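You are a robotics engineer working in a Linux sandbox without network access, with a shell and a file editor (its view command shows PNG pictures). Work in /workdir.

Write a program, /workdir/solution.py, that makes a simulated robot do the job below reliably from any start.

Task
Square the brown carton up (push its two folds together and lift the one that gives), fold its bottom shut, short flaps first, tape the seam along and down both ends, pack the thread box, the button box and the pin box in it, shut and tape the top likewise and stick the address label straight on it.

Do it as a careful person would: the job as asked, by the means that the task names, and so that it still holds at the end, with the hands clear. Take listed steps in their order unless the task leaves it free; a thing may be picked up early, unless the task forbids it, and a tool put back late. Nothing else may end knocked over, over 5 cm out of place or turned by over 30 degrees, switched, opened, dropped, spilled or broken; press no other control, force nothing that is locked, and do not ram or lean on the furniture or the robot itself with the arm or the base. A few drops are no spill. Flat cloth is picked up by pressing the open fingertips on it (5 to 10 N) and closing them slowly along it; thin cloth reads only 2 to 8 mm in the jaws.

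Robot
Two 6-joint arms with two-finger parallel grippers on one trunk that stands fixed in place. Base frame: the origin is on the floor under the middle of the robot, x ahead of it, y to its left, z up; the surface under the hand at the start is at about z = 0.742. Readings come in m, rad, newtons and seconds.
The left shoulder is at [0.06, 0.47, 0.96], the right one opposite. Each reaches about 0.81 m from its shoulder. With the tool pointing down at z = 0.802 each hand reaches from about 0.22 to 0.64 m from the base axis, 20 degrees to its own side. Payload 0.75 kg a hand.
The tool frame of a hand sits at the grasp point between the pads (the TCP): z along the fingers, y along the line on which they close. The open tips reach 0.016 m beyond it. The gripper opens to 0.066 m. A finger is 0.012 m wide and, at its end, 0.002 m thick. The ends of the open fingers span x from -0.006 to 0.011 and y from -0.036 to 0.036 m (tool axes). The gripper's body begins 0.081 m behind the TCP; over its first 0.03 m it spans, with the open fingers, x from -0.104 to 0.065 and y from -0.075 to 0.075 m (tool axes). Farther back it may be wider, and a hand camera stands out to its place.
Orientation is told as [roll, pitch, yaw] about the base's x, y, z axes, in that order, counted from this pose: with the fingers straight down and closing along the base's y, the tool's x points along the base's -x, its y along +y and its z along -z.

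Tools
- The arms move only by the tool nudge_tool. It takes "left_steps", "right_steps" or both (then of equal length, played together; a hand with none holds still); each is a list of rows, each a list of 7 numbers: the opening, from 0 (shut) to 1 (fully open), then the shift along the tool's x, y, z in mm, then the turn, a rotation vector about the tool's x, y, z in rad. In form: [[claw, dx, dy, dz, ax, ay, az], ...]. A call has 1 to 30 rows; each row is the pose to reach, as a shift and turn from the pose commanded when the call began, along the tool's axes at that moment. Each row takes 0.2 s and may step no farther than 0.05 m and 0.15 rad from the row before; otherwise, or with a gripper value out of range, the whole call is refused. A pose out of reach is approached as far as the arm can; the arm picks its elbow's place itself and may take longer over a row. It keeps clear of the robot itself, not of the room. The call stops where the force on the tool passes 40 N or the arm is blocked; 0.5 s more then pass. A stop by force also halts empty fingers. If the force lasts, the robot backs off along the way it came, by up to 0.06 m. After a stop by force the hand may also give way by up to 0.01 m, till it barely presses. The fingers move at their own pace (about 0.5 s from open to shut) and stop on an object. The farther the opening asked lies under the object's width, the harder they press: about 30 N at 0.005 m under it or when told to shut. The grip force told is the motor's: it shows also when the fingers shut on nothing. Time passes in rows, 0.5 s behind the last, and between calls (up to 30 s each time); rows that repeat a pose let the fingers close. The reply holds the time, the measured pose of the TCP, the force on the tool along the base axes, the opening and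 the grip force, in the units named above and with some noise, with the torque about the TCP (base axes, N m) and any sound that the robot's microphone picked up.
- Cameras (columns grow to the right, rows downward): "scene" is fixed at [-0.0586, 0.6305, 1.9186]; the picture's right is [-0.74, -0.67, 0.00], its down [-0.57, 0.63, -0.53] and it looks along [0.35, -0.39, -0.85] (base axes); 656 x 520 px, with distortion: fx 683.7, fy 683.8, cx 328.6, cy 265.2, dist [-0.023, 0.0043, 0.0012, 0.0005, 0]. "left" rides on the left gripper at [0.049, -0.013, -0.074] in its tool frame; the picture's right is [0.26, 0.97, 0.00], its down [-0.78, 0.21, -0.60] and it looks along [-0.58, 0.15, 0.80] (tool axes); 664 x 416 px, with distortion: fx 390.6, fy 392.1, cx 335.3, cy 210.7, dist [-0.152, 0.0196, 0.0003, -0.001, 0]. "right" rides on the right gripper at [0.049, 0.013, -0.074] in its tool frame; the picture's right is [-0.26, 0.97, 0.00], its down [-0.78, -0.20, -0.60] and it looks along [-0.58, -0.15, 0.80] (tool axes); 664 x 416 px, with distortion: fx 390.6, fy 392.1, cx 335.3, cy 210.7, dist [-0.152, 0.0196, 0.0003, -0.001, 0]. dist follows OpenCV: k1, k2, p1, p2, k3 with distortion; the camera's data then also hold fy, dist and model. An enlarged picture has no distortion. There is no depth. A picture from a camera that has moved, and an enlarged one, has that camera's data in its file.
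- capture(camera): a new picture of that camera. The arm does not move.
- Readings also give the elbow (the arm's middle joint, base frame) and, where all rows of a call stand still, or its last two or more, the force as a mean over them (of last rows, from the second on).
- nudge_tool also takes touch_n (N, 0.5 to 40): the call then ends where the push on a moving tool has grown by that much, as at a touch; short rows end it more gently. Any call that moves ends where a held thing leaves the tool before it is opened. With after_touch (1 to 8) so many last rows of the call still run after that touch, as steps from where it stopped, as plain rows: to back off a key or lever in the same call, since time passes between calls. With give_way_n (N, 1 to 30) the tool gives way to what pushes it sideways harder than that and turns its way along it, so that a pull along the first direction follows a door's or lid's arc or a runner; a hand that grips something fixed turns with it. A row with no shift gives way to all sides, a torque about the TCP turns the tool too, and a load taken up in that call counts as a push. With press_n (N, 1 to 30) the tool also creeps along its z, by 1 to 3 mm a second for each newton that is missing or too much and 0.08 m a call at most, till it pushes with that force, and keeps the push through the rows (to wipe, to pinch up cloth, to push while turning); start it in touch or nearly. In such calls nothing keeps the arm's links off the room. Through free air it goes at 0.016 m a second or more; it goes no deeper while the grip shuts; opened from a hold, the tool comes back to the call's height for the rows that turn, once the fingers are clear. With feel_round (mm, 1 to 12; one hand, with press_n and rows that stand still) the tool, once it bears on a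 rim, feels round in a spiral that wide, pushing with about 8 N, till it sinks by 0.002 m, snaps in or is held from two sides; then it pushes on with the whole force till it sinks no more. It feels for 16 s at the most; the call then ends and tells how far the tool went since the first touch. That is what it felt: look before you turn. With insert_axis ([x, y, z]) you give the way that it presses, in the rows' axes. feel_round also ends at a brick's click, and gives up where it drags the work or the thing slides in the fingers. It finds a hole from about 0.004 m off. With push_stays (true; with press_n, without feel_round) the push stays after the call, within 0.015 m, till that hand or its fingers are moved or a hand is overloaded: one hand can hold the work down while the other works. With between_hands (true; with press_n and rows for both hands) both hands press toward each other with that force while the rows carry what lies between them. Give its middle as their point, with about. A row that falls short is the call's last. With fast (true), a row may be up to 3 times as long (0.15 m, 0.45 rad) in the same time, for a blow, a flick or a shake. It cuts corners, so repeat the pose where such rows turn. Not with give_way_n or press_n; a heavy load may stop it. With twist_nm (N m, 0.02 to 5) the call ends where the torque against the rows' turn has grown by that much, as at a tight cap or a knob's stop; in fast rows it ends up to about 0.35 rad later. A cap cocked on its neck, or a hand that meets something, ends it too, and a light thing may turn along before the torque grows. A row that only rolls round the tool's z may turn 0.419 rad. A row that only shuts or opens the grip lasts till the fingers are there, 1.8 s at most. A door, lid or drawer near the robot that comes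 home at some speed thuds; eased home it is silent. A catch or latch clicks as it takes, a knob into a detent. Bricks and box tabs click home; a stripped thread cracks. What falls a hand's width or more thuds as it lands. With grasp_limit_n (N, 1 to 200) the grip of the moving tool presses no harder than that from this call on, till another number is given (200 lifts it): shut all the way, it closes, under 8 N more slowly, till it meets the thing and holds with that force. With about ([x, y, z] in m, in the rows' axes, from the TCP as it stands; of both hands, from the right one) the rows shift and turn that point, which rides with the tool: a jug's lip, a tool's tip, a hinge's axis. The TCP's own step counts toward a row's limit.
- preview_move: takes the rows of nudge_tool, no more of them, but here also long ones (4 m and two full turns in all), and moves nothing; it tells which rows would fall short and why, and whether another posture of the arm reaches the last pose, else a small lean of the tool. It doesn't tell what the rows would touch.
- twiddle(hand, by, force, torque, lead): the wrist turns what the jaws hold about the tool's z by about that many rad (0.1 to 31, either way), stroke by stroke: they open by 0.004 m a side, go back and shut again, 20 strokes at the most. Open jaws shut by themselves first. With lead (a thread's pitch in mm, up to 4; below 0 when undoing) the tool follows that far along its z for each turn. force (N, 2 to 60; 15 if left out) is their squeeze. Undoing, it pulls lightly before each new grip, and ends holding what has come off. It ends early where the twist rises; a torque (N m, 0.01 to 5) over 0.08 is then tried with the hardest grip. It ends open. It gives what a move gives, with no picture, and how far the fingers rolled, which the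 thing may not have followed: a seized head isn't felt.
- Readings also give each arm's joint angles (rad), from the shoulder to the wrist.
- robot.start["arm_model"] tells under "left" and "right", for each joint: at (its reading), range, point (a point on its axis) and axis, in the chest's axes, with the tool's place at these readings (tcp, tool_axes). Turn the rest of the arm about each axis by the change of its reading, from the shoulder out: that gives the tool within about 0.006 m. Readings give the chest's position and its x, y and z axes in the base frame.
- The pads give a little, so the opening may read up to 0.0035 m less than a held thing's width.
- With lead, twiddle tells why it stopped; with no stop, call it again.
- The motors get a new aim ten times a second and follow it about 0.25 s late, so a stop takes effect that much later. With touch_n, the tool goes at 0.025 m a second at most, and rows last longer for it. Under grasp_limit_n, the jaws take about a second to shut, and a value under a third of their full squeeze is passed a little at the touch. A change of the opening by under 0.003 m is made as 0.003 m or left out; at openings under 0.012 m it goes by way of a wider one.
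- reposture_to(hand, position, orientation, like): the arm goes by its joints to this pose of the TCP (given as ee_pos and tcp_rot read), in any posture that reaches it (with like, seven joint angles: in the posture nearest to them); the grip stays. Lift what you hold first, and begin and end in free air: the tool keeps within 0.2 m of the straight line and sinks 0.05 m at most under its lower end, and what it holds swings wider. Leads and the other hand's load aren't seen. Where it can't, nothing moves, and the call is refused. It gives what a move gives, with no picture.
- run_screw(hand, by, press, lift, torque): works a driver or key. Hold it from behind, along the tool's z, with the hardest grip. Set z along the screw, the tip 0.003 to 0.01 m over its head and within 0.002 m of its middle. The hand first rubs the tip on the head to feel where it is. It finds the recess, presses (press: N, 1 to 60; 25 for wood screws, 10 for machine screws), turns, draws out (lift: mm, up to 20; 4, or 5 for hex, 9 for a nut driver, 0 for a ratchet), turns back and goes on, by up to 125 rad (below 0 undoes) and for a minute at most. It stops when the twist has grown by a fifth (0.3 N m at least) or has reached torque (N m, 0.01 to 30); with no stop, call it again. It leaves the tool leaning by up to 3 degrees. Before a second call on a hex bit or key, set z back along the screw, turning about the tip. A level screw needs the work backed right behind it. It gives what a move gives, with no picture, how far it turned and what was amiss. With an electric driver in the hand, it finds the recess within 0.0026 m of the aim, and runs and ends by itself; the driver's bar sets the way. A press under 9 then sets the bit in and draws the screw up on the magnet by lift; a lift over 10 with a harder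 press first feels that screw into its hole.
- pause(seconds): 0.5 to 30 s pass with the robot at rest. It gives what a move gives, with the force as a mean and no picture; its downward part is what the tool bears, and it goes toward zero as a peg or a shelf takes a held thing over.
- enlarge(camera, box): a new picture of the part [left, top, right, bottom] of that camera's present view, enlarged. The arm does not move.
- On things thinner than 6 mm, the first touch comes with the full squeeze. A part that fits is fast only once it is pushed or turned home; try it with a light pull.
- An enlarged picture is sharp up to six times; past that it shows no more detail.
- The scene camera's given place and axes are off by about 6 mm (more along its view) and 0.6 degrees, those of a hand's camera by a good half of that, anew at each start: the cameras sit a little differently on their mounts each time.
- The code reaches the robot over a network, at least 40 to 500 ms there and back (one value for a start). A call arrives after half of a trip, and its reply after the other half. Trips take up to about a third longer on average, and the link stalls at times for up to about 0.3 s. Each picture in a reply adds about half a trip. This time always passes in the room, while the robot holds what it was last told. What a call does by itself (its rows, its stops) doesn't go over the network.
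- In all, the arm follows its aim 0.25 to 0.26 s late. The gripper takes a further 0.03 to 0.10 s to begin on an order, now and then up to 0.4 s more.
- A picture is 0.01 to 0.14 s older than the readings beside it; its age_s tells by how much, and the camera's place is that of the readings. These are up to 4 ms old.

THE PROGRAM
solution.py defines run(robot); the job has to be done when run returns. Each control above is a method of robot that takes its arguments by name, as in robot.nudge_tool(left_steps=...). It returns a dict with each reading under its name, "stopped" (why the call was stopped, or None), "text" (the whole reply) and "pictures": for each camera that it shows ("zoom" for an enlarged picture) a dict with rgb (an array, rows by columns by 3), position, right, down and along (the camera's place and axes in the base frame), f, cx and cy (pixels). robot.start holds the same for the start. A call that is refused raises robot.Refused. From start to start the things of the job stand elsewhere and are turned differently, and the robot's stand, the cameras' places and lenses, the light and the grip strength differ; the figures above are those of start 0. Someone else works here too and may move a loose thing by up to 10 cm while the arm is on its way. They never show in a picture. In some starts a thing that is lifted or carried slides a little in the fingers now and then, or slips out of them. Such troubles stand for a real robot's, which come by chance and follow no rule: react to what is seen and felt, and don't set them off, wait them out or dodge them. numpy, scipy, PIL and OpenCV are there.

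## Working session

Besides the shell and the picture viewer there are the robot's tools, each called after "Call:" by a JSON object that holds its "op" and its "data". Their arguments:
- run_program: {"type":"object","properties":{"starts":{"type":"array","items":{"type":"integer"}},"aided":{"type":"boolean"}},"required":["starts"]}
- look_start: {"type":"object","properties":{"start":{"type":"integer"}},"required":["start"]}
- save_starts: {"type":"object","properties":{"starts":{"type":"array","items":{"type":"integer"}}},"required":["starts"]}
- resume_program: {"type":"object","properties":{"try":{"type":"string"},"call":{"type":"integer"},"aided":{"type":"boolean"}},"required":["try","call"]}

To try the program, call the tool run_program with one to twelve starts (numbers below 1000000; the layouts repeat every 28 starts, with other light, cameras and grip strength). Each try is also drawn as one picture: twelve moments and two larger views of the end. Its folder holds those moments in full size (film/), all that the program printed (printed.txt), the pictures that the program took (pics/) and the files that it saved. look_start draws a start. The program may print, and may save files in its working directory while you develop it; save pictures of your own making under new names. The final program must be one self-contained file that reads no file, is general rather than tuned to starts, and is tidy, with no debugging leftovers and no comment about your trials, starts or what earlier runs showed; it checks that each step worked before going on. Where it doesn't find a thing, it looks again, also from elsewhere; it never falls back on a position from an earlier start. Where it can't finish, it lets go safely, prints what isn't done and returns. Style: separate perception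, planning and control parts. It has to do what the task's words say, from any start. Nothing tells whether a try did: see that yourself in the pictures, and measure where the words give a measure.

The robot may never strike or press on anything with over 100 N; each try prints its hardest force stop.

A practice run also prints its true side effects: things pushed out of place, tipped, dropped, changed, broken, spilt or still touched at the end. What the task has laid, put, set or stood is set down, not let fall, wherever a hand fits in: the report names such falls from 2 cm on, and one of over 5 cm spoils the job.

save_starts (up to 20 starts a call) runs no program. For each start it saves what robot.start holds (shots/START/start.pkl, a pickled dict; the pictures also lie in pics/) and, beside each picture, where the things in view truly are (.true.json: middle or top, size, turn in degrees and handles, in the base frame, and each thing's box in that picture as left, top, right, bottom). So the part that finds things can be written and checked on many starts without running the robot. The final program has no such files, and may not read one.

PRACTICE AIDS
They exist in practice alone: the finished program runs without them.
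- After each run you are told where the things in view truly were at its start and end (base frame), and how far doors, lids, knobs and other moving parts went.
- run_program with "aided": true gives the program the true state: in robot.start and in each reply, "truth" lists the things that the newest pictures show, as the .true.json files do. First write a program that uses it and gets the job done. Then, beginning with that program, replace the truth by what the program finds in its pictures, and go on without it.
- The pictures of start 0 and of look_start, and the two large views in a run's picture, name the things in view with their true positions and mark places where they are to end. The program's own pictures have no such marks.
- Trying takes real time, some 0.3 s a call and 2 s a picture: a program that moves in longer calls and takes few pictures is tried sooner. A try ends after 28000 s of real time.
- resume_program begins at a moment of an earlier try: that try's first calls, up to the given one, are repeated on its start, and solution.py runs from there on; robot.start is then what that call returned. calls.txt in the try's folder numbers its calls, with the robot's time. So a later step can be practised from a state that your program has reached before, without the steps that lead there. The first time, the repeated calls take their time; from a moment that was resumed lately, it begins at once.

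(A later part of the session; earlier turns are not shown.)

```bash
cd /workdir && cat src/80* src/70* && sed -n 1,203p src/50*
```

```text
# ======================================================================================
# The job
# ======================================================================================

MIDDLE = vec(0.43, 0.03, MAT_Z)
WHOLE_TABLE = (0.2, 0.75, -0.6, 0.65)
LOOKS = (vec(0.3, 0, -1), vec(0.2, 0.7, -1), vec(0.9, 0, -1), vec(0.2, -0.6, -1))


def calibrate(place):
    """Finds the mat, and from pictures of it the errors of both arms and all cameras."""
    for side in SIDES:
        place.rest(side, around(MIDDLE, 0.2))
    shots = [place.shoot("scene")]
    view = View(shots[0].picture, shots[0].balls)
    mat = sightings(Thing(MAT_SHAPE, MIDDLE, LEVEL), [view], WHOLE_TABLE, (-8, 0, 8))[0]
    mat = refine(mat, [view], (0.02, 0.02, 0, 0, 0, 5))
    poster = find_poster(mat, view)
    place.fixtures["poster"] = poster_block(poster) if poster else backdrop(mat.p[0] + 0.17)
    shots.append(place.shoot_closely(mat.p, 0.24))
    for attempt in range(3):
        for side in SIDES:
            for goal in plan_calibration(place.arms[side], mat, place.obstacles(side), 8, attempt):
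                place.travel(side, goal)
                shots.append(place.shoot(side))
            place.rest(side, around(mat.p, 0.2))
        calibration = Calibration(mat)
        cameras = [shot.camera for shot in calibration.fit(shots)]
        if min(map(cameras.count, SIDES)) >= 6 and "scene" in cameras:
            break
        mat = calibration.mat
    else:
        raise Trouble("the pictures of the mat do not agree with one another")
    place.calibration = calibration
    for side in SIDES:
        place.arms.calibrate(side, calibration.offsets(side))
    place.things["mat"] = calibration.mat


def scan(place):
    """Views of the whole table from the scene camera and both hands."""
    middle = place.things["mat"].p
    for side in SIDES:
        place.rest(side, around(middle, 0.2))
    views = [place.view("scene")]
    views += [place.close_view(middle + y * Y, 0.25) for y in (-0.35, 0, 0.35)]
    for (side, y), x in itertools.product(zip(SIDES, (0.35, -0.33)), (-0.06, 0.14)):
        if not place.arms[side].holding:
            views.append(place.look(side, middle + vec(x, y, 0.02), 0.15, LOOKS[0], 0.33))
    return views


def recognise(place, name, views):
    """A thing's likeliest place in the views, and whether they leave no doubt of it."""
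    kind, others, fits = KINDS[name], place.others(name), []
    if name in place.things:
        fits.append(best_fit([place.things[name]], views, others))
    if not fits or fits[0][1] < kind.least:
        thing, fit = find(kind, views, WHOLE_TABLE, others)
        fits.append((right_way_round(thing, views) if name == CARTON else thing, fit))
        if name in place.tumbled and name in BOX_SIZES:
            fits.append(find(on_its_side(name), views, WHOLE_TABLE, others))
    thing, fit = max(fits, key=lambda entry: entry[1] - 0.05 * (entry is not fits[0]))
    print("recognise", name, thing.p.round(3), round(heading(thing.R[:, 0])), [round(float(f[1]), 2) for f in fits])
    return thing, fit >= kind.least


def locate(place, name, views):
    """Finds a thing on the table in the views; failing that, looks again from elsewhere."""
    radius = KINDS[name].radius
    thing, sure = recognise(place, name, views)
    for attempt in range(2 * len(LOOKS)):
        if sure:
            break
        if attempt % len(LOOKS) == 2:
            views = scan(place)
            place.tumbled.add(name)
        else:
            side, direction = LEFT if thing.p[1] > 0 else RIGHT, LOOKS[attempt % len(LOOKS)]
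            views = [place.look(side, thing.p, radius, direction, 0.2 + radius / 2),
                     place.close_view(thing.p, radius + 0.1)] + views[:1] * (attempt > 0)
        thing, sure = recognise(place, name, views)
    if not sure:
        raise Trouble(f"the {name} is not to be found")
    place.things[name] = thing
    return thing


def find_lost(place, names):
    """Looks for those of the named things that are neither in a hand nor at a known place."""
    for name in names:
        if name not in (*place.things, *(place.arms[side].holding for side in SIDES)):
            place.tumbled.add(name)
            locate(place, name, scan(place))


def has_moved(place, name, views, tolerance=0.004):
    """Looks whether a thing still lies where it was taken to lie."""
    before = place.things[name]
    after = locate(place, name, views)
    return norm(after.p - before.p) > tolerance or abs(turned_by(name, before, after)) > 7


def turned_by(name, before, after):
    return wrap(heading(after.R[:, 0]) - heading(before.R[:, 0]), KINDS[name].period)


def last_look(place, name, views, path):
    """A path to a thing, shifted to where the views show it; None if it has moved far."""
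    before = place.things[name]
    if has_moved(place, name, views, 0.01):
        return None
    after = place.things[name]
    change = turn(Z, turned_by(name, before, after))
    return [goal._replace(p=after.p + change @ (goal.p - before.p), R=change @ goal.R)
            for goal in path]


def survey(place):
    views, doubtful = scan(place), []
    for name in KINDS:
        thing, sure = recognise(place, name, views)
        if sure:
            place.things[name] = thing
        else:
            doubtful.append(name)
    for name in doubtful:
        locate(place, name, views)
    del place.fixtures["clutter"]
class Workplace:
    """The arms, the cameras and what is known of the things on the table."""

    def __init__(self, robot):
        self.arms = Arms(robot)
        self.scene = dict(robot.start["pictures"]["scene"])
        self.scene_eye = camera_pose(self.scene)[0]
        self.calibration = None
        self.things = {}
        self.gun_lift = self.gun_home = self.gun_heading = self.closing_spot = None
        self.stiffness = 1.0
        self.tumbled, self.carton_before = set(), []
        self.fixtures = {"table": TABLE, "clutter": CLUTTER, "poster": backdrop(0.56)}

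    def blocks(self, skip=()):
        return (STAND + [block for name, block in self.fixtures.items() if name not in skip]
                + [block for name, thing in self.things.items() if name not in skip
                   for block in thing.blocks()])

    def others(self, name):
        return [thing for other, thing in self.things.items() if other != name]

    def fixed(self, without=None, boxes=False):
        """What the hands must keep clear of wherever they work, the table aside."""
        ignored = () if boxes else tuple(BOX_SIZES)
        return Obstacles(self.blocks(("table", "mat", CARTON, LABEL, without) + ignored))

    def put_down(self, side):
        hand = self.arms[side]
        self.things[hand.holding] = hand.held.carried(HOME, hand.pose)
        hand.let_go()

    def obstacles(self, side, skip=()):
        other = self.arms[OTHER[side]]
        return Obstacles(self.blocks(skip),
                         Chain(other.side, other.q).balls(other.aim.grip, other.cargo))

    def travel(self, side, goal, skip=(), room=0.025):
        self.arms.get_in_step(side)
        route = plan_route(self.arms[side], goal, self.obstacles(side, skip), room)
        self.arms.move({side: route}, step=0.04, spin=0.14)

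    def withdraw(self, side):
        """Eases a hand off whatever it touches or pinches, and backs it away."""
        hand = self.arms[side]
        p, R = hand.pose
        grip = 0.0 if hand.holding else min(1.0, hand.opening / JAW + 0.2)
        steps = [p - 0.03 * R[:, 2] + 0.015 * Z, p - 0.05 * R[:, 2] + 0.04 * Z]
        for goal in [Goal(p, R, grip, ZERO)] + [
                Goal(point, within_reach(side, point, R, ZERO)) for point in steps]:
            with suppress(Trouble):
                self.arms.move({side: goal}, step=0.01, hold=2)

    def take_places(self, goals):
        """Takes hands to their goals, after moving an arm aside that is in the way of one."""
        for side, goal in goals.items():
            mine = Chain(side, posture(side, goal.p, goal.R)).balls(1.0, self.arms[side].cargo)
            if gap_between(mine, self.obstacles(side).balls) < 0.03:
                self.rest(OTHER[side], around(goal.p, 0.1))
        for side, goal in goals.items():
            self.travel(side, goal)

    def rest(self, side, targets):
        self.travel(side, plan_rest(self.arms[side], targets, self.obstacles(side), self.scene_eye))

    def shoot(self, camera, box=None):
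        if box is None:
            picture = self.arms.call("capture", camera=camera)["pictures"][camera]
        else:
            picture = self.arms.call("enlarge", camera=camera, box=box)["pictures"]["zoom"]
        centres, radii = zip(*(Chain(side, self.arms[side].q).silhouette(
            self.arms[side].opening / JAW) for side in SIDES))
        q = None if camera == "scene" else self.arms[camera].read_q
        return Shot(camera, picture, q, (np.vstack(centres), np.concatenate(radii)))

    def shoot_closely(self, point, radius):
        """An enlarged picture of the scene camera round a point, or the whole if that is off it."""
        position, axes = camera_pose(self.scene)
        x, y, depth = (point - position) @ axes
        centre = self.scene["f"] * vec(x, y) / depth + (self.scene["cx"], self.scene["cy"])
        half = max(self.scene["f"] * radius / depth, 45) * vec(1.2, 1)
        size = self.scene["rgb"].shape[1::-1]
        low, high = np.clip(centre - half, 0, size), np.clip(centre + half, 0, size)
        if (high - low).min() < 40:
            return self.shoot("scene")
        return self.shoot("scene", [int(v) for v in (*low, *high)])

    def view(self, camera):
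        return self.calibration.view(self.shoot(camera))

    def close_view(self, point, radius):
        return self.calibration.view(self.shoot_closely(point, radius))

    def look(self, side, point, radius, direction, distance=0.27):
        """Takes the hand's camera to a place from which it sees round a point; gives its view."""
        self.travel(side, plan_look(self.arms[side], around(point, radius), direction, distance,
                                    self.obstacles(side), self.scene_eye))
        return self.view(side)
# ======================================================================================
# Planning: free ways and places to look from
# ======================================================================================

TABLE = Block(vec(0.7, 0, TABLE_Z - 0.2), vec(0.5, 1.2, 0.2))
STAND = [Block(vec(-0.022, 0, 0.633), vec(0.2, 0.7, 0.2))] + [
    Block(vec(0.06, y, z), half) for y in (-0.47, 0.47)
    for z, half in ((0.91, vec(0.06, 0.06, 0.08)), (0.84, vec(0.1, 0.1, 0.012)))]
CLUTTER = Block(vec(0.7, 0, TABLE_Z), vec(0.5, 0.7, 0.08))


def backdrop(x):
    """Where the leaning poster may be as long as it is only known to stand beyond x."""
    axes = turn(Y, 28)
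    return Block(vec(x, 0.1, TABLE_Z) + axes @ vec(0.2, 0, 0.15), vec(0.2, 0.33, 0.17), axes)


def poster_block(poster):
    return Block(poster.point(vec(0.145, 0, -0.045)), vec(0.175, 0.235, 0.055), poster.R)


class Obstacles:
    """Blocks, and the balls of the other arm."""

    def __init__(self, blocks, balls=None):
        self.centres, self.halves, self.axes = (np.array(column) for column in zip(*blocks))
        self.blocks, self.balls = blocks, balls

    def plus(self, blocks):
        return Obstacles(self.blocks + blocks, self.balls)

    def gap(self, centres, radii):
        """The least distance from each set of balls, of shape (..., balls, 3)."""
        local = centres @ np.hstack(self.axes) - np.einsum("bi,bij->bj", self.centres,
                                                           self.axes).ravel()
        beyond = np.abs(local.reshape(*centres.shape[:-1], -1, 3)) - self.halves
        outside = np.maximum(beyond, 0)
        gaps = (np.sqrt(dot(outside, outside)) + np.minimum(beyond.max(-1), 0)).min(-1)
        gap = (gaps - radii).min(-1)
        if self.balls is not None:
            gap = np.minimum(gap, gap_between((centres, radii), self.balls))
        return np.nan_to_num(gap, nan=-1.0)


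def gap_between(a, b):
    squares = (dot(a[0], a[0])[..., None] + dot(b[0], b[0])[..., None, :]
               - 2 * a[0] @ np.swapaxes(b[0], -1, -2))
    return (np.sqrt(np.maximum(squares, 0)) - a[1][:, None] - b[1]).min((-1, -2))


def blocked_share(eyes, targets, balls):
    """The share of the targets that the balls hide from each eye."""
    rays = targets - eyes[..., None, :]
    centres = balls[0] - eyes[..., None, :]
    along = unit(rays) @ np.swapaxes(centres, -1, -2)
    aside = dot(centres, centres)[..., None, :] - along ** 2
    hidden = (aside < balls[1] ** 2) & (along > 0) & (along < norm(rays)[..., None])
    return hidden.any(-1).mean(-1)


def around(point, radius):
    return point + radius * np.array([ZERO, X, -X, Y, -Y, 0.6 * Z, 0.5 * (X + Y), 0.5 * (X - Y),
                                      -0.5 * (X + Y), 0.5 * (Y - X)])


def plan_route(hand, goal, obstacles, room=0.025):
    """Goals that take the hand from where it is to the goal, round the obstacles."""
    side, start = hand.side, hand.aimed_q
    end = posture(side, goal.p, goal.R)
    if joint_room(end) < 0:
        raise Trouble(f"the {side} hand cannot reach {goal.p.round(3)}")
    grip = hand.aim.grip if goal.grip is None else goal.grip

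    def gaps(q):
        return obstacles.gap(*Chain(side, q).balls(max(grip, hand.aim.grip), hand.cargo))

    at_start, at_end = gaps(np.array([start, end])) - 0.002

    def free(a, b):
        q = np.linspace(a, b, int(joint_distance(a, b) / 0.012) + 2)
        need = np.minimum(at_start + 0.15 * joint_distance(q, start),
                          at_end + 0.15 * joint_distance(q, end))
        if hand.upright is not None and (Chain(side, q).R @ hand.upright)[:, 2].min() < -0.25:
            return False
        return (gaps(q) >= np.minimum(need, room)).all()

    corners = [start, end] if free(start, end) else search_way(start, end, free)
    if corners is None:
        raise Trouble(f"the {side} hand finds no free way to {goal.p.round(3)}")
    q = np.vstack([np.linspace(a, b, int(max(joint_distance(a, b) / 0.03,
                                             np.abs(a - b).max() / 0.12)) + 2)[1:]
                   for a, b in zip(corners, corners[1:])])
    chain = Chain(side, q)
    return [Goal(p, R, grip, ZERO) for p, R in zip(chain.p, chain.R)]


def search_way(start, end, free):
    """Grows a tree from either end until they meet, then cuts the corners of the way."""
    random = np.random.default_rng(0)
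    low, high = JOINT_LOW + 0.08, JOINT_HIGH - 0.06
    low[2], low[4] = 0.3, 0.2
    trees = [[[start]], [[end]]]
    for attempt in range(2500):
        mine, theirs = trees[attempt % 2], trees[1 - attempt % 2]
        q = start + (end - start) * random.random()
        q = np.clip(q + random.normal(size=6) * (0.06 + attempt / 4000) / JOINT_WEIGHT, low, high)
        branch = mine[joint_distance(np.array([b[-1] for b in mine]), q).argmin()]
        q = branch[-1] + (q - branch[-1]) * min(1, 0.12 / joint_distance(q, branch[-1]))
        if not free(branch[-1], q):
            continue
        mine.append(branch + [q])
        facing = theirs[joint_distance(np.array([b[-1] for b in theirs]), q).argmin()]
        if free(q, facing[-1]):
            way = (mine[-1] + facing[::-1])[::-1 if attempt % 2 else 1]
            break
    else:
        return None
    for attempt in range(40):
        i, j = np.sort(random.integers(0, len(way) - 1, 2))
        a = way[i] + (way[i + 1] - way[i]) * random.random() * (attempt % 2)
        b = way[j + 1] + (way[j] - way[j + 1]) * random.random() * (attempt % 2)
        if i < j and free(a, b):
            way = way[:i + 1] + [a, b] * (attempt % 2) + way[j + 1:]
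    return way


def easy(q):
    """Whether postures are well within the joints' limits and away from a straight wrist."""
    return (joint_room(q) > 0.12) & (q[..., 2] > 0.4) & (q[..., 4] > 0.3)


def camera_postures(hand, targets, directions, distances, obstacles, random):
    """Free postures in which the hand's camera sees a target over the fingertips."""
    x = unit(np.cross(directions, random.normal(size=directions.shape)))
    camera = np.stack([x, np.cross(directions, x), directions], -1) @ turn(X, -5)
    R = camera @ CAMERA_AXES[hand.side].T
    eyes = targets - distances[:, None] * directions
    q = posture(hand.side, eyes - R @ CAMERA_PLACE[hand.side], R)
    usable = np.flatnonzero(easy(q))
    if len(usable):
        usable = usable[obstacles.gap(*Chain(hand.side, q[usable]).balls(1.0, hand.cargo)) > 0.03]
    if not len(usable):
        raise Trouble(f"the {hand.side} camera has no place to look from")
    return q[usable], eyes[usable], usable


def posture_goal(side, q, grip=None):
    chain = Chain(side, q)
    return Goal(chain.p, chain.R, grip)


def plan_look(hand, targets, direction, distance, obstacles, scene_eye):
    """A goal from which the hand's camera sees the targets, roughly along a direction."""
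    random = np.random.default_rng(0)
    directions = unit(unit(direction) + random.normal(size=(1500, 3)) * 0.3)
    factors = random.uniform(0.8, 1.4, len(directions))
    q, eyes, used = camera_postures(hand, targets.mean(0), directions, distance * factors,
                                    obstacles, random)
    cost = (joint_distance(q, hand.aimed_q) + 1.2 * norm(directions[used] - unit(direction))
            + 0.7 * np.abs(factors[used] - 1) + blocked_share(eyes, targets, obstacles.balls)
            + 0.6 * blocked_share(scene_eye, targets, Chain(hand.side, q).silhouette(1.0)))
    return posture_goal(hand.side, q[cost.argmin()], 1.0 if hand.cargo is None else None)


def plan_rest(hand, targets, obstacles, scene_eye):
    """A goal to the side of the work from which the arm hides little of the targets."""
    sign = 1 if hand.side == LEFT else -1
    poses = [(SHOULDER[hand.side] + out * bearing(sign * angle) + up * Z, aimed(sign * angle, tilt))
             for angle in (0, 15, 30, 45, 60)
             for out, up, tilt in ((0.24, 0.04, 10), (0.33, 0.1, 30))]
    q = posture(hand.side, *map(np.array, zip(*poses)))
    chain = Chain(hand.side, q)
    cost = (blocked_share(scene_eye, targets, chain.silhouette(1.0)) + 0.02 * np.abs(q[:, 0])
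            + 9 * ~easy(q) + 9 * (obstacles.gap(*chain.balls(1.0, hand.cargo)) < 0.03))
    return posture_goal(hand.side, q[cost.argmin()])


def plan_calibration(hand, mat, obstacles, count, seed):
    """Goals from which the camera sees the mat in postures that tell the arm's errors apart."""
    random = np.random.default_rng(seed)
    directions = unit(random.normal(size=(1200, 3)) * vec(0.45, 0.45, 0) - Z)
    targets = mat.p + random.normal(size=directions.shape) * vec(0.02, 0.03, 0)
    q = camera_postures(hand, targets, directions, random.uniform(0.27, 0.4, len(targets)),
                        obstacles, random)[0]
    chain = Chain(hand.side, q)
    levers = np.stack([chain.torques(mat.p, force) for force in LEVEL], 1)
    turns = np.stack([chain.torques(mat.p + a, b) - chain.torques(mat.p, b)
                      for a, b in ((X, Y), (Y, Z), (Z, X))], 1)
    mount = np.concatenate([chain.R, np.zeros_like(chain.R)], 1)
    shift = np.broadcast_to(np.eye(6)[:, [0, 1, 3]], mount.shape)
    slopes = np.concatenate([np.concatenate([levers, 0.2 * turns], 1), 0.2 * mount, shift], 2)
    gains = np.swapaxes(slopes, 1, 2) @ slopes
    known, chosen = 1e-3 * np.eye(12), []
    for _ in range(count):
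        merit = np.linalg.slogdet(known + gains)[1]
        merit[chosen] = -np.inf
        chosen.append(merit.argmax())
        known = known + gains[chosen[-1]]
    goals, here = [], hand.aimed_q
    while chosen:
        here = q[chosen.pop(joint_distance(q[chosen], here).argmin())]
        goals.append(posture_goal(hand.side, here, 1.0))
    return goals
```

```bash
cd /workdir && cat src/56*
```

```text
# ---- turning the standing carton ----

def turning_paths(carton, target):
    """Ways in which the left hand can pinch an upright flap and draw the carton along by it."""
    short = carton.joints[UPPER + NEAR_END] < 15
    out = -X if short else Y
    hinge = ((LENGTH if short else WIDTH) + CARD) / 2 * out - short * SHORT_FLAP_DROP * Z
    for lean, roll in itertools.product((0, 12, 24, 36), (-90, 90)):
        path = []
        for share in np.linspace(0, 1, 9):
            axes = glide(carton, target, min(1.3 * share, 1)).R
            top = carton.top + share ** 2 * (target.top - carton.top)
            point = top + axes @ (hinge + 0.029 * blend(Z, out, share ** 2 * lean))
            R = aimed(heading(-axes @ out), share ** 2 * lean, roll)
            path.append(Goal(point, within_reach(LEFT, point, R, ZERO), 0.7, ZERO))
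        above = path[0].p + 0.075 * Z
        yield [path[0]._replace(p=above, R=within_reach(LEFT, above, path[0].R, ZERO))] + path


# ---- folding flaps: the flap's angle, the fingertip's radius, tilt, opening and force ----

SHORT_FOLD = ((-12, 0.088, 22, 0.7, 0), (-16, 0.055, 22, 0.7, 0), (0, 0.053, 22, 0.7, 0),
              (20, 0.053, 22, 0.7, 4), (45, 0.052, 22, 0.7, 5), (70, 0.05, 22, 0.5, 4),
              (90, 0.046, 22, 0.2, 4), (115, 0.042, 20, 0, 5), (135, 0.04, 15, 0, 5),
              (160, 0.036, 12, 0, 6))
SHORT_RETURN = ((135, 0.04, 15, 0, 3), (110, 0.04, 20, 0, 0), (80, 0.04, 22, 0, 0),
                (45, 0.06, 22, 0, 0), (20, 0.11, 22, 0, 0))
LONG_FOLD = ((-10, 0.095, 30, 0.7, 0), (-16, 0.052, 30, 0.7, 0), (0, 0.05, 30, 0.7, 0),
             (25, 0.05, 30, 0.7, 4), (45, 0.05, 35, 0.5, 5), (70, 0.048, 38, 0.3, 5),
             (92, 0.045, 38, 0.1, 6))
LONG_RETURN = ((70, 0.048, 38, 0.1, 2), (40, 0.05, 35, 0.1, 0), (10, 0.08, 35, 0.1, 0))
BRACING = ((-12, 0.088, 22, 0.7, 0), (20, -0.016, 22, 0.7, 0),
           *((0, -0.014, 22, 0.7, force) for force in (1, 3, 3, 2, 1)),
           (20, -0.016, 22, 0.7, 0), (-12, 0.088, 22, 0.7, 0))


def on_flap(side, hinge, inward, lean, angle, radius, tilt, grip, force):
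    """The fingers astride a flap, with the pad of the outer one on it."""
    R = turn(inward, lean) @ aimed(heading(inward), tilt, -90 if side == LEFT else 90)
    pad = vec(0.003, -JAW / 2 * grip * np.sign(R[:, 1] @ inward), TIP)
    normal = blend(inward, -Z, angle)
    point = hinge + radius * blend(Z, inward, angle) - 0.002 * normal
    R = within_reach(side, point, R, pad)
    return Goal(point - R @ pad, R, grip, force * normal)


def from_rest(stages, rest):
    """The stages of a fold for a flap that already stands at the angle rest."""
    rest -= np.clip(rest, -6, 3)
    return [(angle + rest if angle < 0 else max(angle, rest), *more) for angle, *more in stages]


def folding_stages(carton, short):
    """Each hand's stages of folding a pair of flaps, and how many of them come before the return.

    The two pushes balance as long as the flaps stand alike. If one is far ahead, its hand braces
    the wall instead, while the other flap catches up.
    """
    fold, back = (SHORT_FOLD, SHORT_RETURN) if short else (LONG_FOLD, LONG_RETURN)
    rests = dict(zip((RIGHT, LEFT), carton.joints[list(SHORT_FLAPS if short else LONG_FLAPS)]))
    behind, ahead = sorted(SIDES, key=rests.get)
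    if rests[behind] < min(rests[ahead] - 15, 38):
        count = len(BRACING) - 2
        return {ahead: BRACING, behind: from_rest(fold[:count] + back[-2:], rests[behind])}, count
    return {side: from_rest(fold + back, rests[side]) for side in SIDES}, len(fold)


def flap_paths(side, carton, short, stages):
    """Paths on which a hand can go through the stages at its flap."""
    sign = 1 if side == LEFT else -1
    if short:
        inward, across = sign * carton.u, blend(carton.u, carton.v, carton.corner_angle)
        middle = carton.top - (LENGTH + CARD) / 2 * inward - SHORT_FLAP_DROP * Z
        hinges = [middle + aside * across for aside in (0.02, 0.035, 0.005)]
        leans = (0, -11, 11) if side == LEFT else (-11, 0, -22)
    else:
        inward = -sign * carton.v
        hinges = [carton.top - (WIDTH + CARD) / 2 * inward]
        leans = (-22, -11, -33, 0) if side == LEFT else (0, 11, -11)
    for flatter, hinge, lean in itertools.product((0, 13), hinges, leans):
        yield [on_flap(side, hinge, inward, lean, angle, radius, tilt + flatter * (angle < 100),
                       grip, force) for angle, radius, tilt, grip, force in stages]


def folding_paths(carton, short, obstacles):
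    """Paths on which both hands fold a pair of flaps, where their return begins, their strain."""
    paths, (stages, count) = {}, folding_stages(carton, short)
    if short:
        blocks = carton.blocks()
        obstacles = obstacles.plus([blocks[3 + flap]._replace(half=blocks[3 + flap].half - 0.014)
                                    for flap in LONG_FLAPS])
    for side in (RIGHT, LEFT):
        paths[side] = easiest(side, flap_paths(side, carton, short, stages[side]), obstacles,
                              beside=paths.get(RIGHT))[0]
    return paths, count, strain(paths, obstacles)


# ---- taping: the roller's place along and above the seam, the handle's rise, the force ----

GUN_GRASP, GUN_GRASP_TILT, GUN_HANG = vec(-0.089, -0.025, -0.007), 24, 48
SWINGING_GRIP = 22
GUN_BALLS = np.array([(*ROLLER, 0.03), (0.095, -0.033, 0, 0.03), (0.054, -0.038, 0, 0.035),
                      (0, 0, 0, 0.062), (-0.076, -0.023, 0, 0.03), (-0.166, -0.025, 0, 0.022)])
HANGING_GUN = KINDS[GUN].model.at(ZERO).carried((GUN_GRASP, aimed(0, GUN_HANG, 180)), HOME)
TAPE_NEAR = ((0.143, 0.03, 72, 0, 0), (0.135, -0.04, 78, 0, 0), (0.124, -0.04, 78, 0, 0))
TAPE_UP = ((0.116, -0.04, 78, 0, 0), (0.109, -0.04, 78, -7, 0), (0.109, -0.002, 78, -7, 0))
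TAPE_OVER = ((0.111, 0.008, 78, -4, 0), (0.111, 0.028, 77, -1, 0))
TAPE_IN = ((0.088, 0.026, 77, -1, 0),)
TAPE_ON = ((0.085, 0.014, 77, -1, -12), (0.035, 0.014, 77, -1, -12))
TAPE_ALONG = ((-0.03, 0.014, 65, -1, -12), (-0.104, 0.014, 45, -1, -10))
TAPE_OFF = ((-0.112, 0.011, 42, 0, -9), (-0.118, 0.003, 35, 0, -3), (-0.119, -0.005, 28, 0, 0))
TAPE_PRESS = ((-0.114, -0.012, 26, 0, -1),)
END_PRESSES = (2, 3.5, 5, 6.5, 8, 9.5, 11, 12.5)
ROLLER_AT_END = 0.116
TAPE_TAIL = 0.04
TAPE_AWAY = ((-0.13, -0.02, 50, 0, 0), (-0.13, 0.04, 58, 0, 0), (-0.1, 0.065, 62, 0, 0))


def cargo_of(held, balls):
    return np.c_[held.p + balls[:, :3] @ held.R.T, balls[:, 3]]


def gun_grasps(gun):
    for tilt in (GUN_GRASP_TILT, GUN_GRASP_TILT + 5):
        goal = Goal(gun.point(GUN_GRASP), gun.R @ aimed(0, tilt, 180), 0.6, ZERO)
        yield [goal.by(0.07 * Z), goal]


def span_of(side, goal):
    """How far the wrist is from the shoulder."""
    return norm(goal.p - HAND_LENGTH * goal.R[:, 2] - SHOULDER[side])


def gun_lift(grasp, gun, obstacles):
    """Draws the gun nearer if the arm is stretched, and lifts it while it swings in the fingers."""
    inward = unit((SHOULDER[RIGHT] - grasp.p) * vec(1, 1, 0))
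    pull = next((pull for pull in np.arange(span_of(RIGHT, grasp) - 0.5, 0.02, -0.01)
                 if obstacles.gap(*footprint(gun.at(gun.p + pull * inward))) > 0.015), 0.0)
    return [grasp.by(by * inward + up * Z, grip=0.0)
            for by, up in ((0, 0), (pull, 0), (pull, 0.1), (pull + 0.02, 0.15))]


def swung(gun, angle):
    return gun.at(R=turn(Z, angle) @ gun.R)


def gun_swings(gun, angle):
    """Paths on which the fingers, loosely astride the handle, swing the gun about its roll."""
    for along in (-0.165, -0.13):
        path = []
        for share in np.linspace(0, 1, 7):
            stage = swung(gun, share * angle)
            point = stage.point(vec(along, -0.025, -0.008))
            R = within_reach(RIGHT, point + 0.05 * Z, stage.R @ aimed(0, 0, 180), reach=0.588)
            path.append(tips_at(point, R, 0.58, ZERO))
        yield ([path[0].by(up * Z, grip=0.75) for up in (0.055, 0)] + path
               + [path[-1].by(up * Z, grip=0.75) for up in (0, 0.055)])


def plan_gun_swing(gun, obstacles):
    """By how much to swing the gun for its handle to be within easy reach."""
    def cost(angle):
        grasp = next(gun_grasps(swung(gun, angle)))
        gap = min(obstacles.gap(*footprint(swung(gun, share * angle))) for share in (0.4, 0.7, 1))
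        return (0.002 * abs(angle) + 0.4 * (angle != 0) + 2 * ramp(gap, 0.012, 0) * (angle != 0)
                + 20 * max(span_of(RIGHT, grasp[1]) - 0.55, 0) + strain({RIGHT: grasp}, obstacles))

    return min(range(-90, 91, 10), key=cost)


def taping_path(carton, held, stages):
    """Goals for the hand that holds the gun, which lies as held in its frame."""
    path = []
    for along, above, rise, inward, down in stages:
        ahead = -blend(-carton.u, Z, rise)
        R = np.column_stack([ahead, np.cross(ahead, carton.v), -carton.v]) @ held.R.T
        roller = carton.top + along * carton.u + above * Z
        path.append(Goal(roller - R @ held.point(ROLLER), R, 0.0, inward * carton.u + down * Z))
    return path


EASING_OFF = ((0.003, 2, 14), (0.005, 2, 11), (0.006, 2, 8), (0.006, 1, 4), (0.006, 0, 0))


def seam_holds(carton):
    """Paths on which the left hand's open fingers come down on both long flaps."""
    for tilt in (45, 52, 38):
        point = carton.top - 0.04 * carton.u + 0.003 * Z
        goal = tips_at(point, aimed(heading(carton.u), tilt), 1.0, ZERO)
        yield [goal.by(0.06 * Z), goal]


def side_holds(carton):
    """Paths on which the left hand's shut tips come down on the carton beside the tape."""
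    for along, swing in itertools.product((0, -0.025, -0.05), (0, 15)):
        point = carton.top + carton.R @ vec(along, 0.055, 0.003)
        goal = tips_at(point, aimed(heading(-carton.v) + swing, 40, -90), 0.0, ZERO)
        yield [goal.by(0.05 * Z), goal]


# ---- turning the carton over between two edges ----

DIAGONAL = np.degrees(np.arctan2(WIDTH, LENGTH))
EDGE_GRIPS = {LEFT: (58, 45, -15), RIGHT: (45, 45, 0)}


def at_edge(side, middle, axis_heading, angle, squeeze=0.0, out=0.0):
    """Open jaws round an upright edge of the carton, turned by angle about its diagonal."""
    axis = bearing(axis_heading)
    inward = axis if side == LEFT else -axis
    first, last, swing = EDGE_GRIPS[side]
    level = np.cos(np.radians(angle))
    tilt = 90 - (90 - (first if level > 0 else last)) * level
    R = turn(Z, swing) @ turn(axis, angle) @ aimed(heading(inward), tilt, 180)
    return tips_at(middle - (0.0935 + out) * inward, R, 1.0, squeeze * inward)


def turning_over(carton, target):
    """The middle between the hands, the heading of the diagonal and the angle, step by step."""
    start, end = carton.centre - 0.011 * Z, target.centre + 0.011 * Z
    first, last = heading(carton.u) - DIAGONAL, heading(target.u) + DIAGONAL
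    stages = [(start + height * Z, first, 0) for height in (0, 0.03, 0.06)]
    for share in np.linspace(0, 1, 19)[1:]:
        middle = start + share * (end - start)
        middle[2] = np.interp(share, (0, 0.15, 0.5, 0.75, 1), (
            start[2] + 0.06, MAT_Z + 0.185, MAT_Z + 0.185, MAT_Z + 0.165, end[2] + 0.07))
        stages.append((middle, first + share * (last - first), 180 * share))
    return stages + [(end + height * Z, last, 180) for height in (0.035, 0)]


def edge_paths(stages, squeeze=0.0, out=0.0):
    return {side: [at_edge(side, *stage, squeeze, out) for stage in stages] for side in SIDES}


# ---- packing: the end that a box goes to, the hand's tilt at the table and in the carton, and
# the least height of the hand there ----

PACKING = {"thread box": (1, -6, 16, 0.818), "button box": (-1, -18, 16, 0.818),
           "pin box": (0, -12, 20, 0.807)}
FLOOR_Z = MAT_Z + 2 * CARD


def in_carton(carton, height, pitch, toward):
    """The left hand in the open carton, swung so that its tips are toward one end (-1 to 1)."""
    R = turn(Z, heading(carton.v)) @ turn(X, -25 * toward) @ aimed(0, pitch)
    p = carton.centre + 0.034 * carton.v + 0.05 * toward * carton.u
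    return Goal(vec(p[0], p[1], height), R, 0.9, ZERO)


def packing_path(carton, held, name):
    """The left hand's way down into the carton until the box nears the floor, and out again."""
    toward, _, pitch, lowest = PACKING[name]
    down = in_carton(carton, 0, pitch, toward)
    height = max(lowest, FLOOR_Z - held.carried(HOME, down[:2]).corners(0)[:, 2].min())
    way_in = ((1.01, pitch + 15, 0), (0.93, pitch, 0), (0.87, pitch - 5, 0),
              (max(0.845, height + 0.015), pitch - 3, 0.3 * toward),
              (height + 0.008, pitch, toward), (height, pitch, toward))
    way_out = ((height + 0.025, pitch, 0.8 * toward), (0.88, pitch, 0.3 * toward),
               (0.95, pitch + 10, 0), (1.0, pitch + 15, 0))
    return [[in_carton(carton, *stage)._replace(grip=None) for stage in way]
            for way in (way_in, way_out)]


# ---- the label: the fingertips' place along and above it, and the fingers' slope ----

LABEL_ASIDE, LABEL_PINCH = 0.032, vec(0.015 - LABEL_LENGTH / 2, 0, 0)
LABEL_SCOOPING = ((-0.007, 0.04, 1.0), (-0.007, -0.0115, 0.9), (0.0095, -0.0115, 0.7),
                  (0.011, -0.002, 0.55), (0.0145, 0.006, 0.4), (0.018, 0.011, 0.25))
LABEL_PEELING = ((0.018, 0.011, 0), (0.018, 0.022, 0), (0.027, 0.05, 0), (0.045, 0.08, 0),
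                 (0.055, 0.13, 0))
LABEL_LAYING = ((-0.02, 0.09, 35), (-0.018, 0.052, 35), (-0.026, 0.03, 30), (-0.031, 0.012, 25),
                (-0.033, 0.006, 22))
LABEL_LEAVING = ((-0.033, 0.01, 22), (-0.078, 0.01, 22), (-0.088, 0.05, 30))
LABEL_DABS = (-0.005, 0.036, -0.038)
LABEL_BALLS = np.array([(0.015, 0, 0, 0.04)])
PINCHED_LABEL = Thing(LABEL_SHAPE, -LABEL_PINCH, LEVEL).carried(
    tips_at(ZERO, aimed(0, 90, -90))[:2], HOME)


def laid_label(carton):
    return Thing(LABEL_SHAPE, carton.top + carton.R @ vec(0, LABEL_ASIDE, 0.0025), carton.R)


def label_grasps(feeder):
    """Paths on which the lower finger curls the label's free end up, and the pinch peels it off.

    Their stages give that finger's place beyond and above the free end, and the opening.
    """
    ahead = feeder.R[:, 0]
    for tilt in (45, 40, 35, 30):
        R = aimed(heading(ahead), tilt, -90)
        yield [tips_at(feeder.point(vec(beyond - LABEL_LENGTH / 2, 0, above))
                       + JAW / 2 * grip * blend(ahead, Z, tilt), R, grip, ZERO)
               for beyond, above, grip in LABEL_SCOOPING + LABEL_PEELING]


def label_path(carton, held, stages, grip=0.0):
    """Goals for the hand that holds the label, which lies as held in its frame."""
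    path = []
    for along, above, rise in stages:
        R = carton.R @ turn(Y, rise) @ held.R.T
        point = carton.top + carton.R @ vec(along, LABEL_ASIDE, above + 0.002)
        path.append(Goal(point - R @ held.point(LABEL_PINCH), R, grip, ZERO))
    return path


def dabbing_paths(carton, along):
    """Paths on which the left hand's shut tips come down on the label, so far along it."""
    point = carton.top + carton.R @ vec(along, LABEL_ASIDE + 0.002, 0.002)
    for swing in (0, -12, 12):
        R = within_reach(LEFT, point + 0.04 * Z, aimed(heading(-carton.v) + swing, 36, -90))
        goal = tips_at(point, R, 0.0, ZERO)
        yield [goal.by(0.04 * Z), goal]


# ---- the places to work at ----

def standing_cost(carton, fixed, mat):
    """How near a standing carton is to other things and to the edges of the mat and table."""
    points, radii = footprint(carton)
    beyond = np.maximum(np.abs(points - mat.p).max(0)[:2] - MAT_HALF, 0)
    return (np.maximum(1 - fixed.gap(points, radii) / 0.02, 0) ** 2 + 2 * beyond.sum()
            + (beyond[0] / 0.045) ** 3)


def gun_stretch(carton, held):
    """0 if the arm stays well bent all along the seam, 1 if it gets too straight to feel force."""
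    path = taping_path(carton, held, TAPE_NEAR + TAPE_OVER + TAPE_OFF + TAPE_PRESS)
    return max((max(span_of(RIGHT, goal) for goal in path) - 0.55) / 0.038, 0) ** 2


def taping_costs(carton, fixed):
    """The strains of taping the carton, one by one."""
    yield gun_stretch(carton, HANGING_GUN)
    stages = TAPE_NEAR[:2] + TAPE_OVER[1:] + TAPE_ALONG + TAPE_PRESS + TAPE_AWAY[:2]
    yield strain({RIGHT: taping_path(carton, HANGING_GUN, stages)}, fixed,
                 cargo_of(HANGING_GUN, GUN_BALLS))
    yield easiest(LEFT, seam_holds(carton), fixed)[1]
    yield easiest(LEFT, side_holds(carton), fixed)[1]


def folding_costs(carton, fixed):
    for short in (True, False):
        yield folding_paths(carton.with_joints(UPPER, 0, 0, 0, 0), short, fixed)[2]


def labelling_costs(carton, fixed):
    stages = LABEL_LAYING[::4] + LABEL_LEAVING
    yield strain({RIGHT: label_path(carton, PINCHED_LABEL, stages)}, fixed)
    yield easiest(LEFT, dabbing_paths(carton, LABEL_DABS[1]), fixed)[1]


def cheapest(trials, first_cost, further_costs):
    """The trial with the least sum of costs, and that sum; hopeless ones are dropped early."""
    best, least = None, np.inf
    for total, trial in sorted(zip(map(first_cost, trials), trials), key=lambda entry: entry[0]):
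        costs = further_costs(trial)
        while total < least:
            cost = next(costs, None)
            if cost is None:
                best, least = trial, total
            else:
                total += cost
    return best, least


def plan_standing_place(fixed, mat, wish, yaws, lower_shut, further_costs):
    """The easiest place for the standing carton near a wished-for x, y and yaw."""
    trials = [standing_carton((x, y), yaw, lower_shut) for x in np.arange(0.38, 0.53, 0.015)
              for y in wish[1] + np.arange(-0.045, 0.12, 0.015) for yaw in yaws]
    return cheapest(trials, lambda trial: standing_cost(trial, fixed, mat) + 0.01 * abs(
        heading(trial.u) - wish[2]) + norm(trial.centre[:2] - wish[:2]), further_costs)


def bottom_costs(carton, fixed):
    yield strain(edge_paths(turning_over(carton, carton)[:3:2], out=0.035), fixed)
    yield from taping_costs(carton, fixed)
    yield from folding_costs(carton, fixed)


def top_costs(carton, fixed):
    for costs in (labelling_costs, taping_costs, folding_costs):
        yield from costs(carton, fixed)


def packing_costs(carton, fixed):
    yield strain({LEFT: [in_carton(carton, *stage) for stage in (
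        (1.01, 31, 0), (0.93, 16, 0), (0.818, 16, 1), (0.818, 16, -1))]}, fixed)


def plan_closing_place(fixed, fixed_without_gun, mat, top):
    costs = top_costs if top else bottom_costs
    return plan_standing_place(fixed, mat, CLOSING_PLACE, range(-42, -12, 3), top,
                               lambda trial: costs(trial, fixed_without_gun))[0]


def plan_shove(carton, costs, fixed, fixed_without_gun, mat):
    """By how much to slide the shut carton for a step with these costs; None if not at all."""
    now = sum(costs(carton, fixed_without_gun))
    if now < 1.5:
        return None
    shifts = np.arange(-0.075, 0.076, 0.015)
    target, least = cheapest(
        [carton.at(carton.p + vec(x, y, 0)) for x in shifts for y in shifts],
        lambda trial: standing_cost(trial, fixed, mat) + 8 * norm(trial.p - carton.p),
        lambda trial: costs(trial, fixed_without_gun))
    return target.p - carton.p if least < now + standing_cost(carton, fixed, mat) - 0.5 else None


def plan_packing_place(fixed, mat, carton):
    """Where to set the carton down when it is turned over."""
    def costs(trial):
        yield from packing_costs(trial, fixed)
        stages = turning_over(carton, trial)
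        yield strain(edge_paths(stages[-1:], out=0.05), fixed)
        yield strain(edge_paths(stages[::2]), fixed)

    return plan_standing_place(fixed, mat, PACKING_PLACE, range(-120, -89, 5), True, costs)[0]
```

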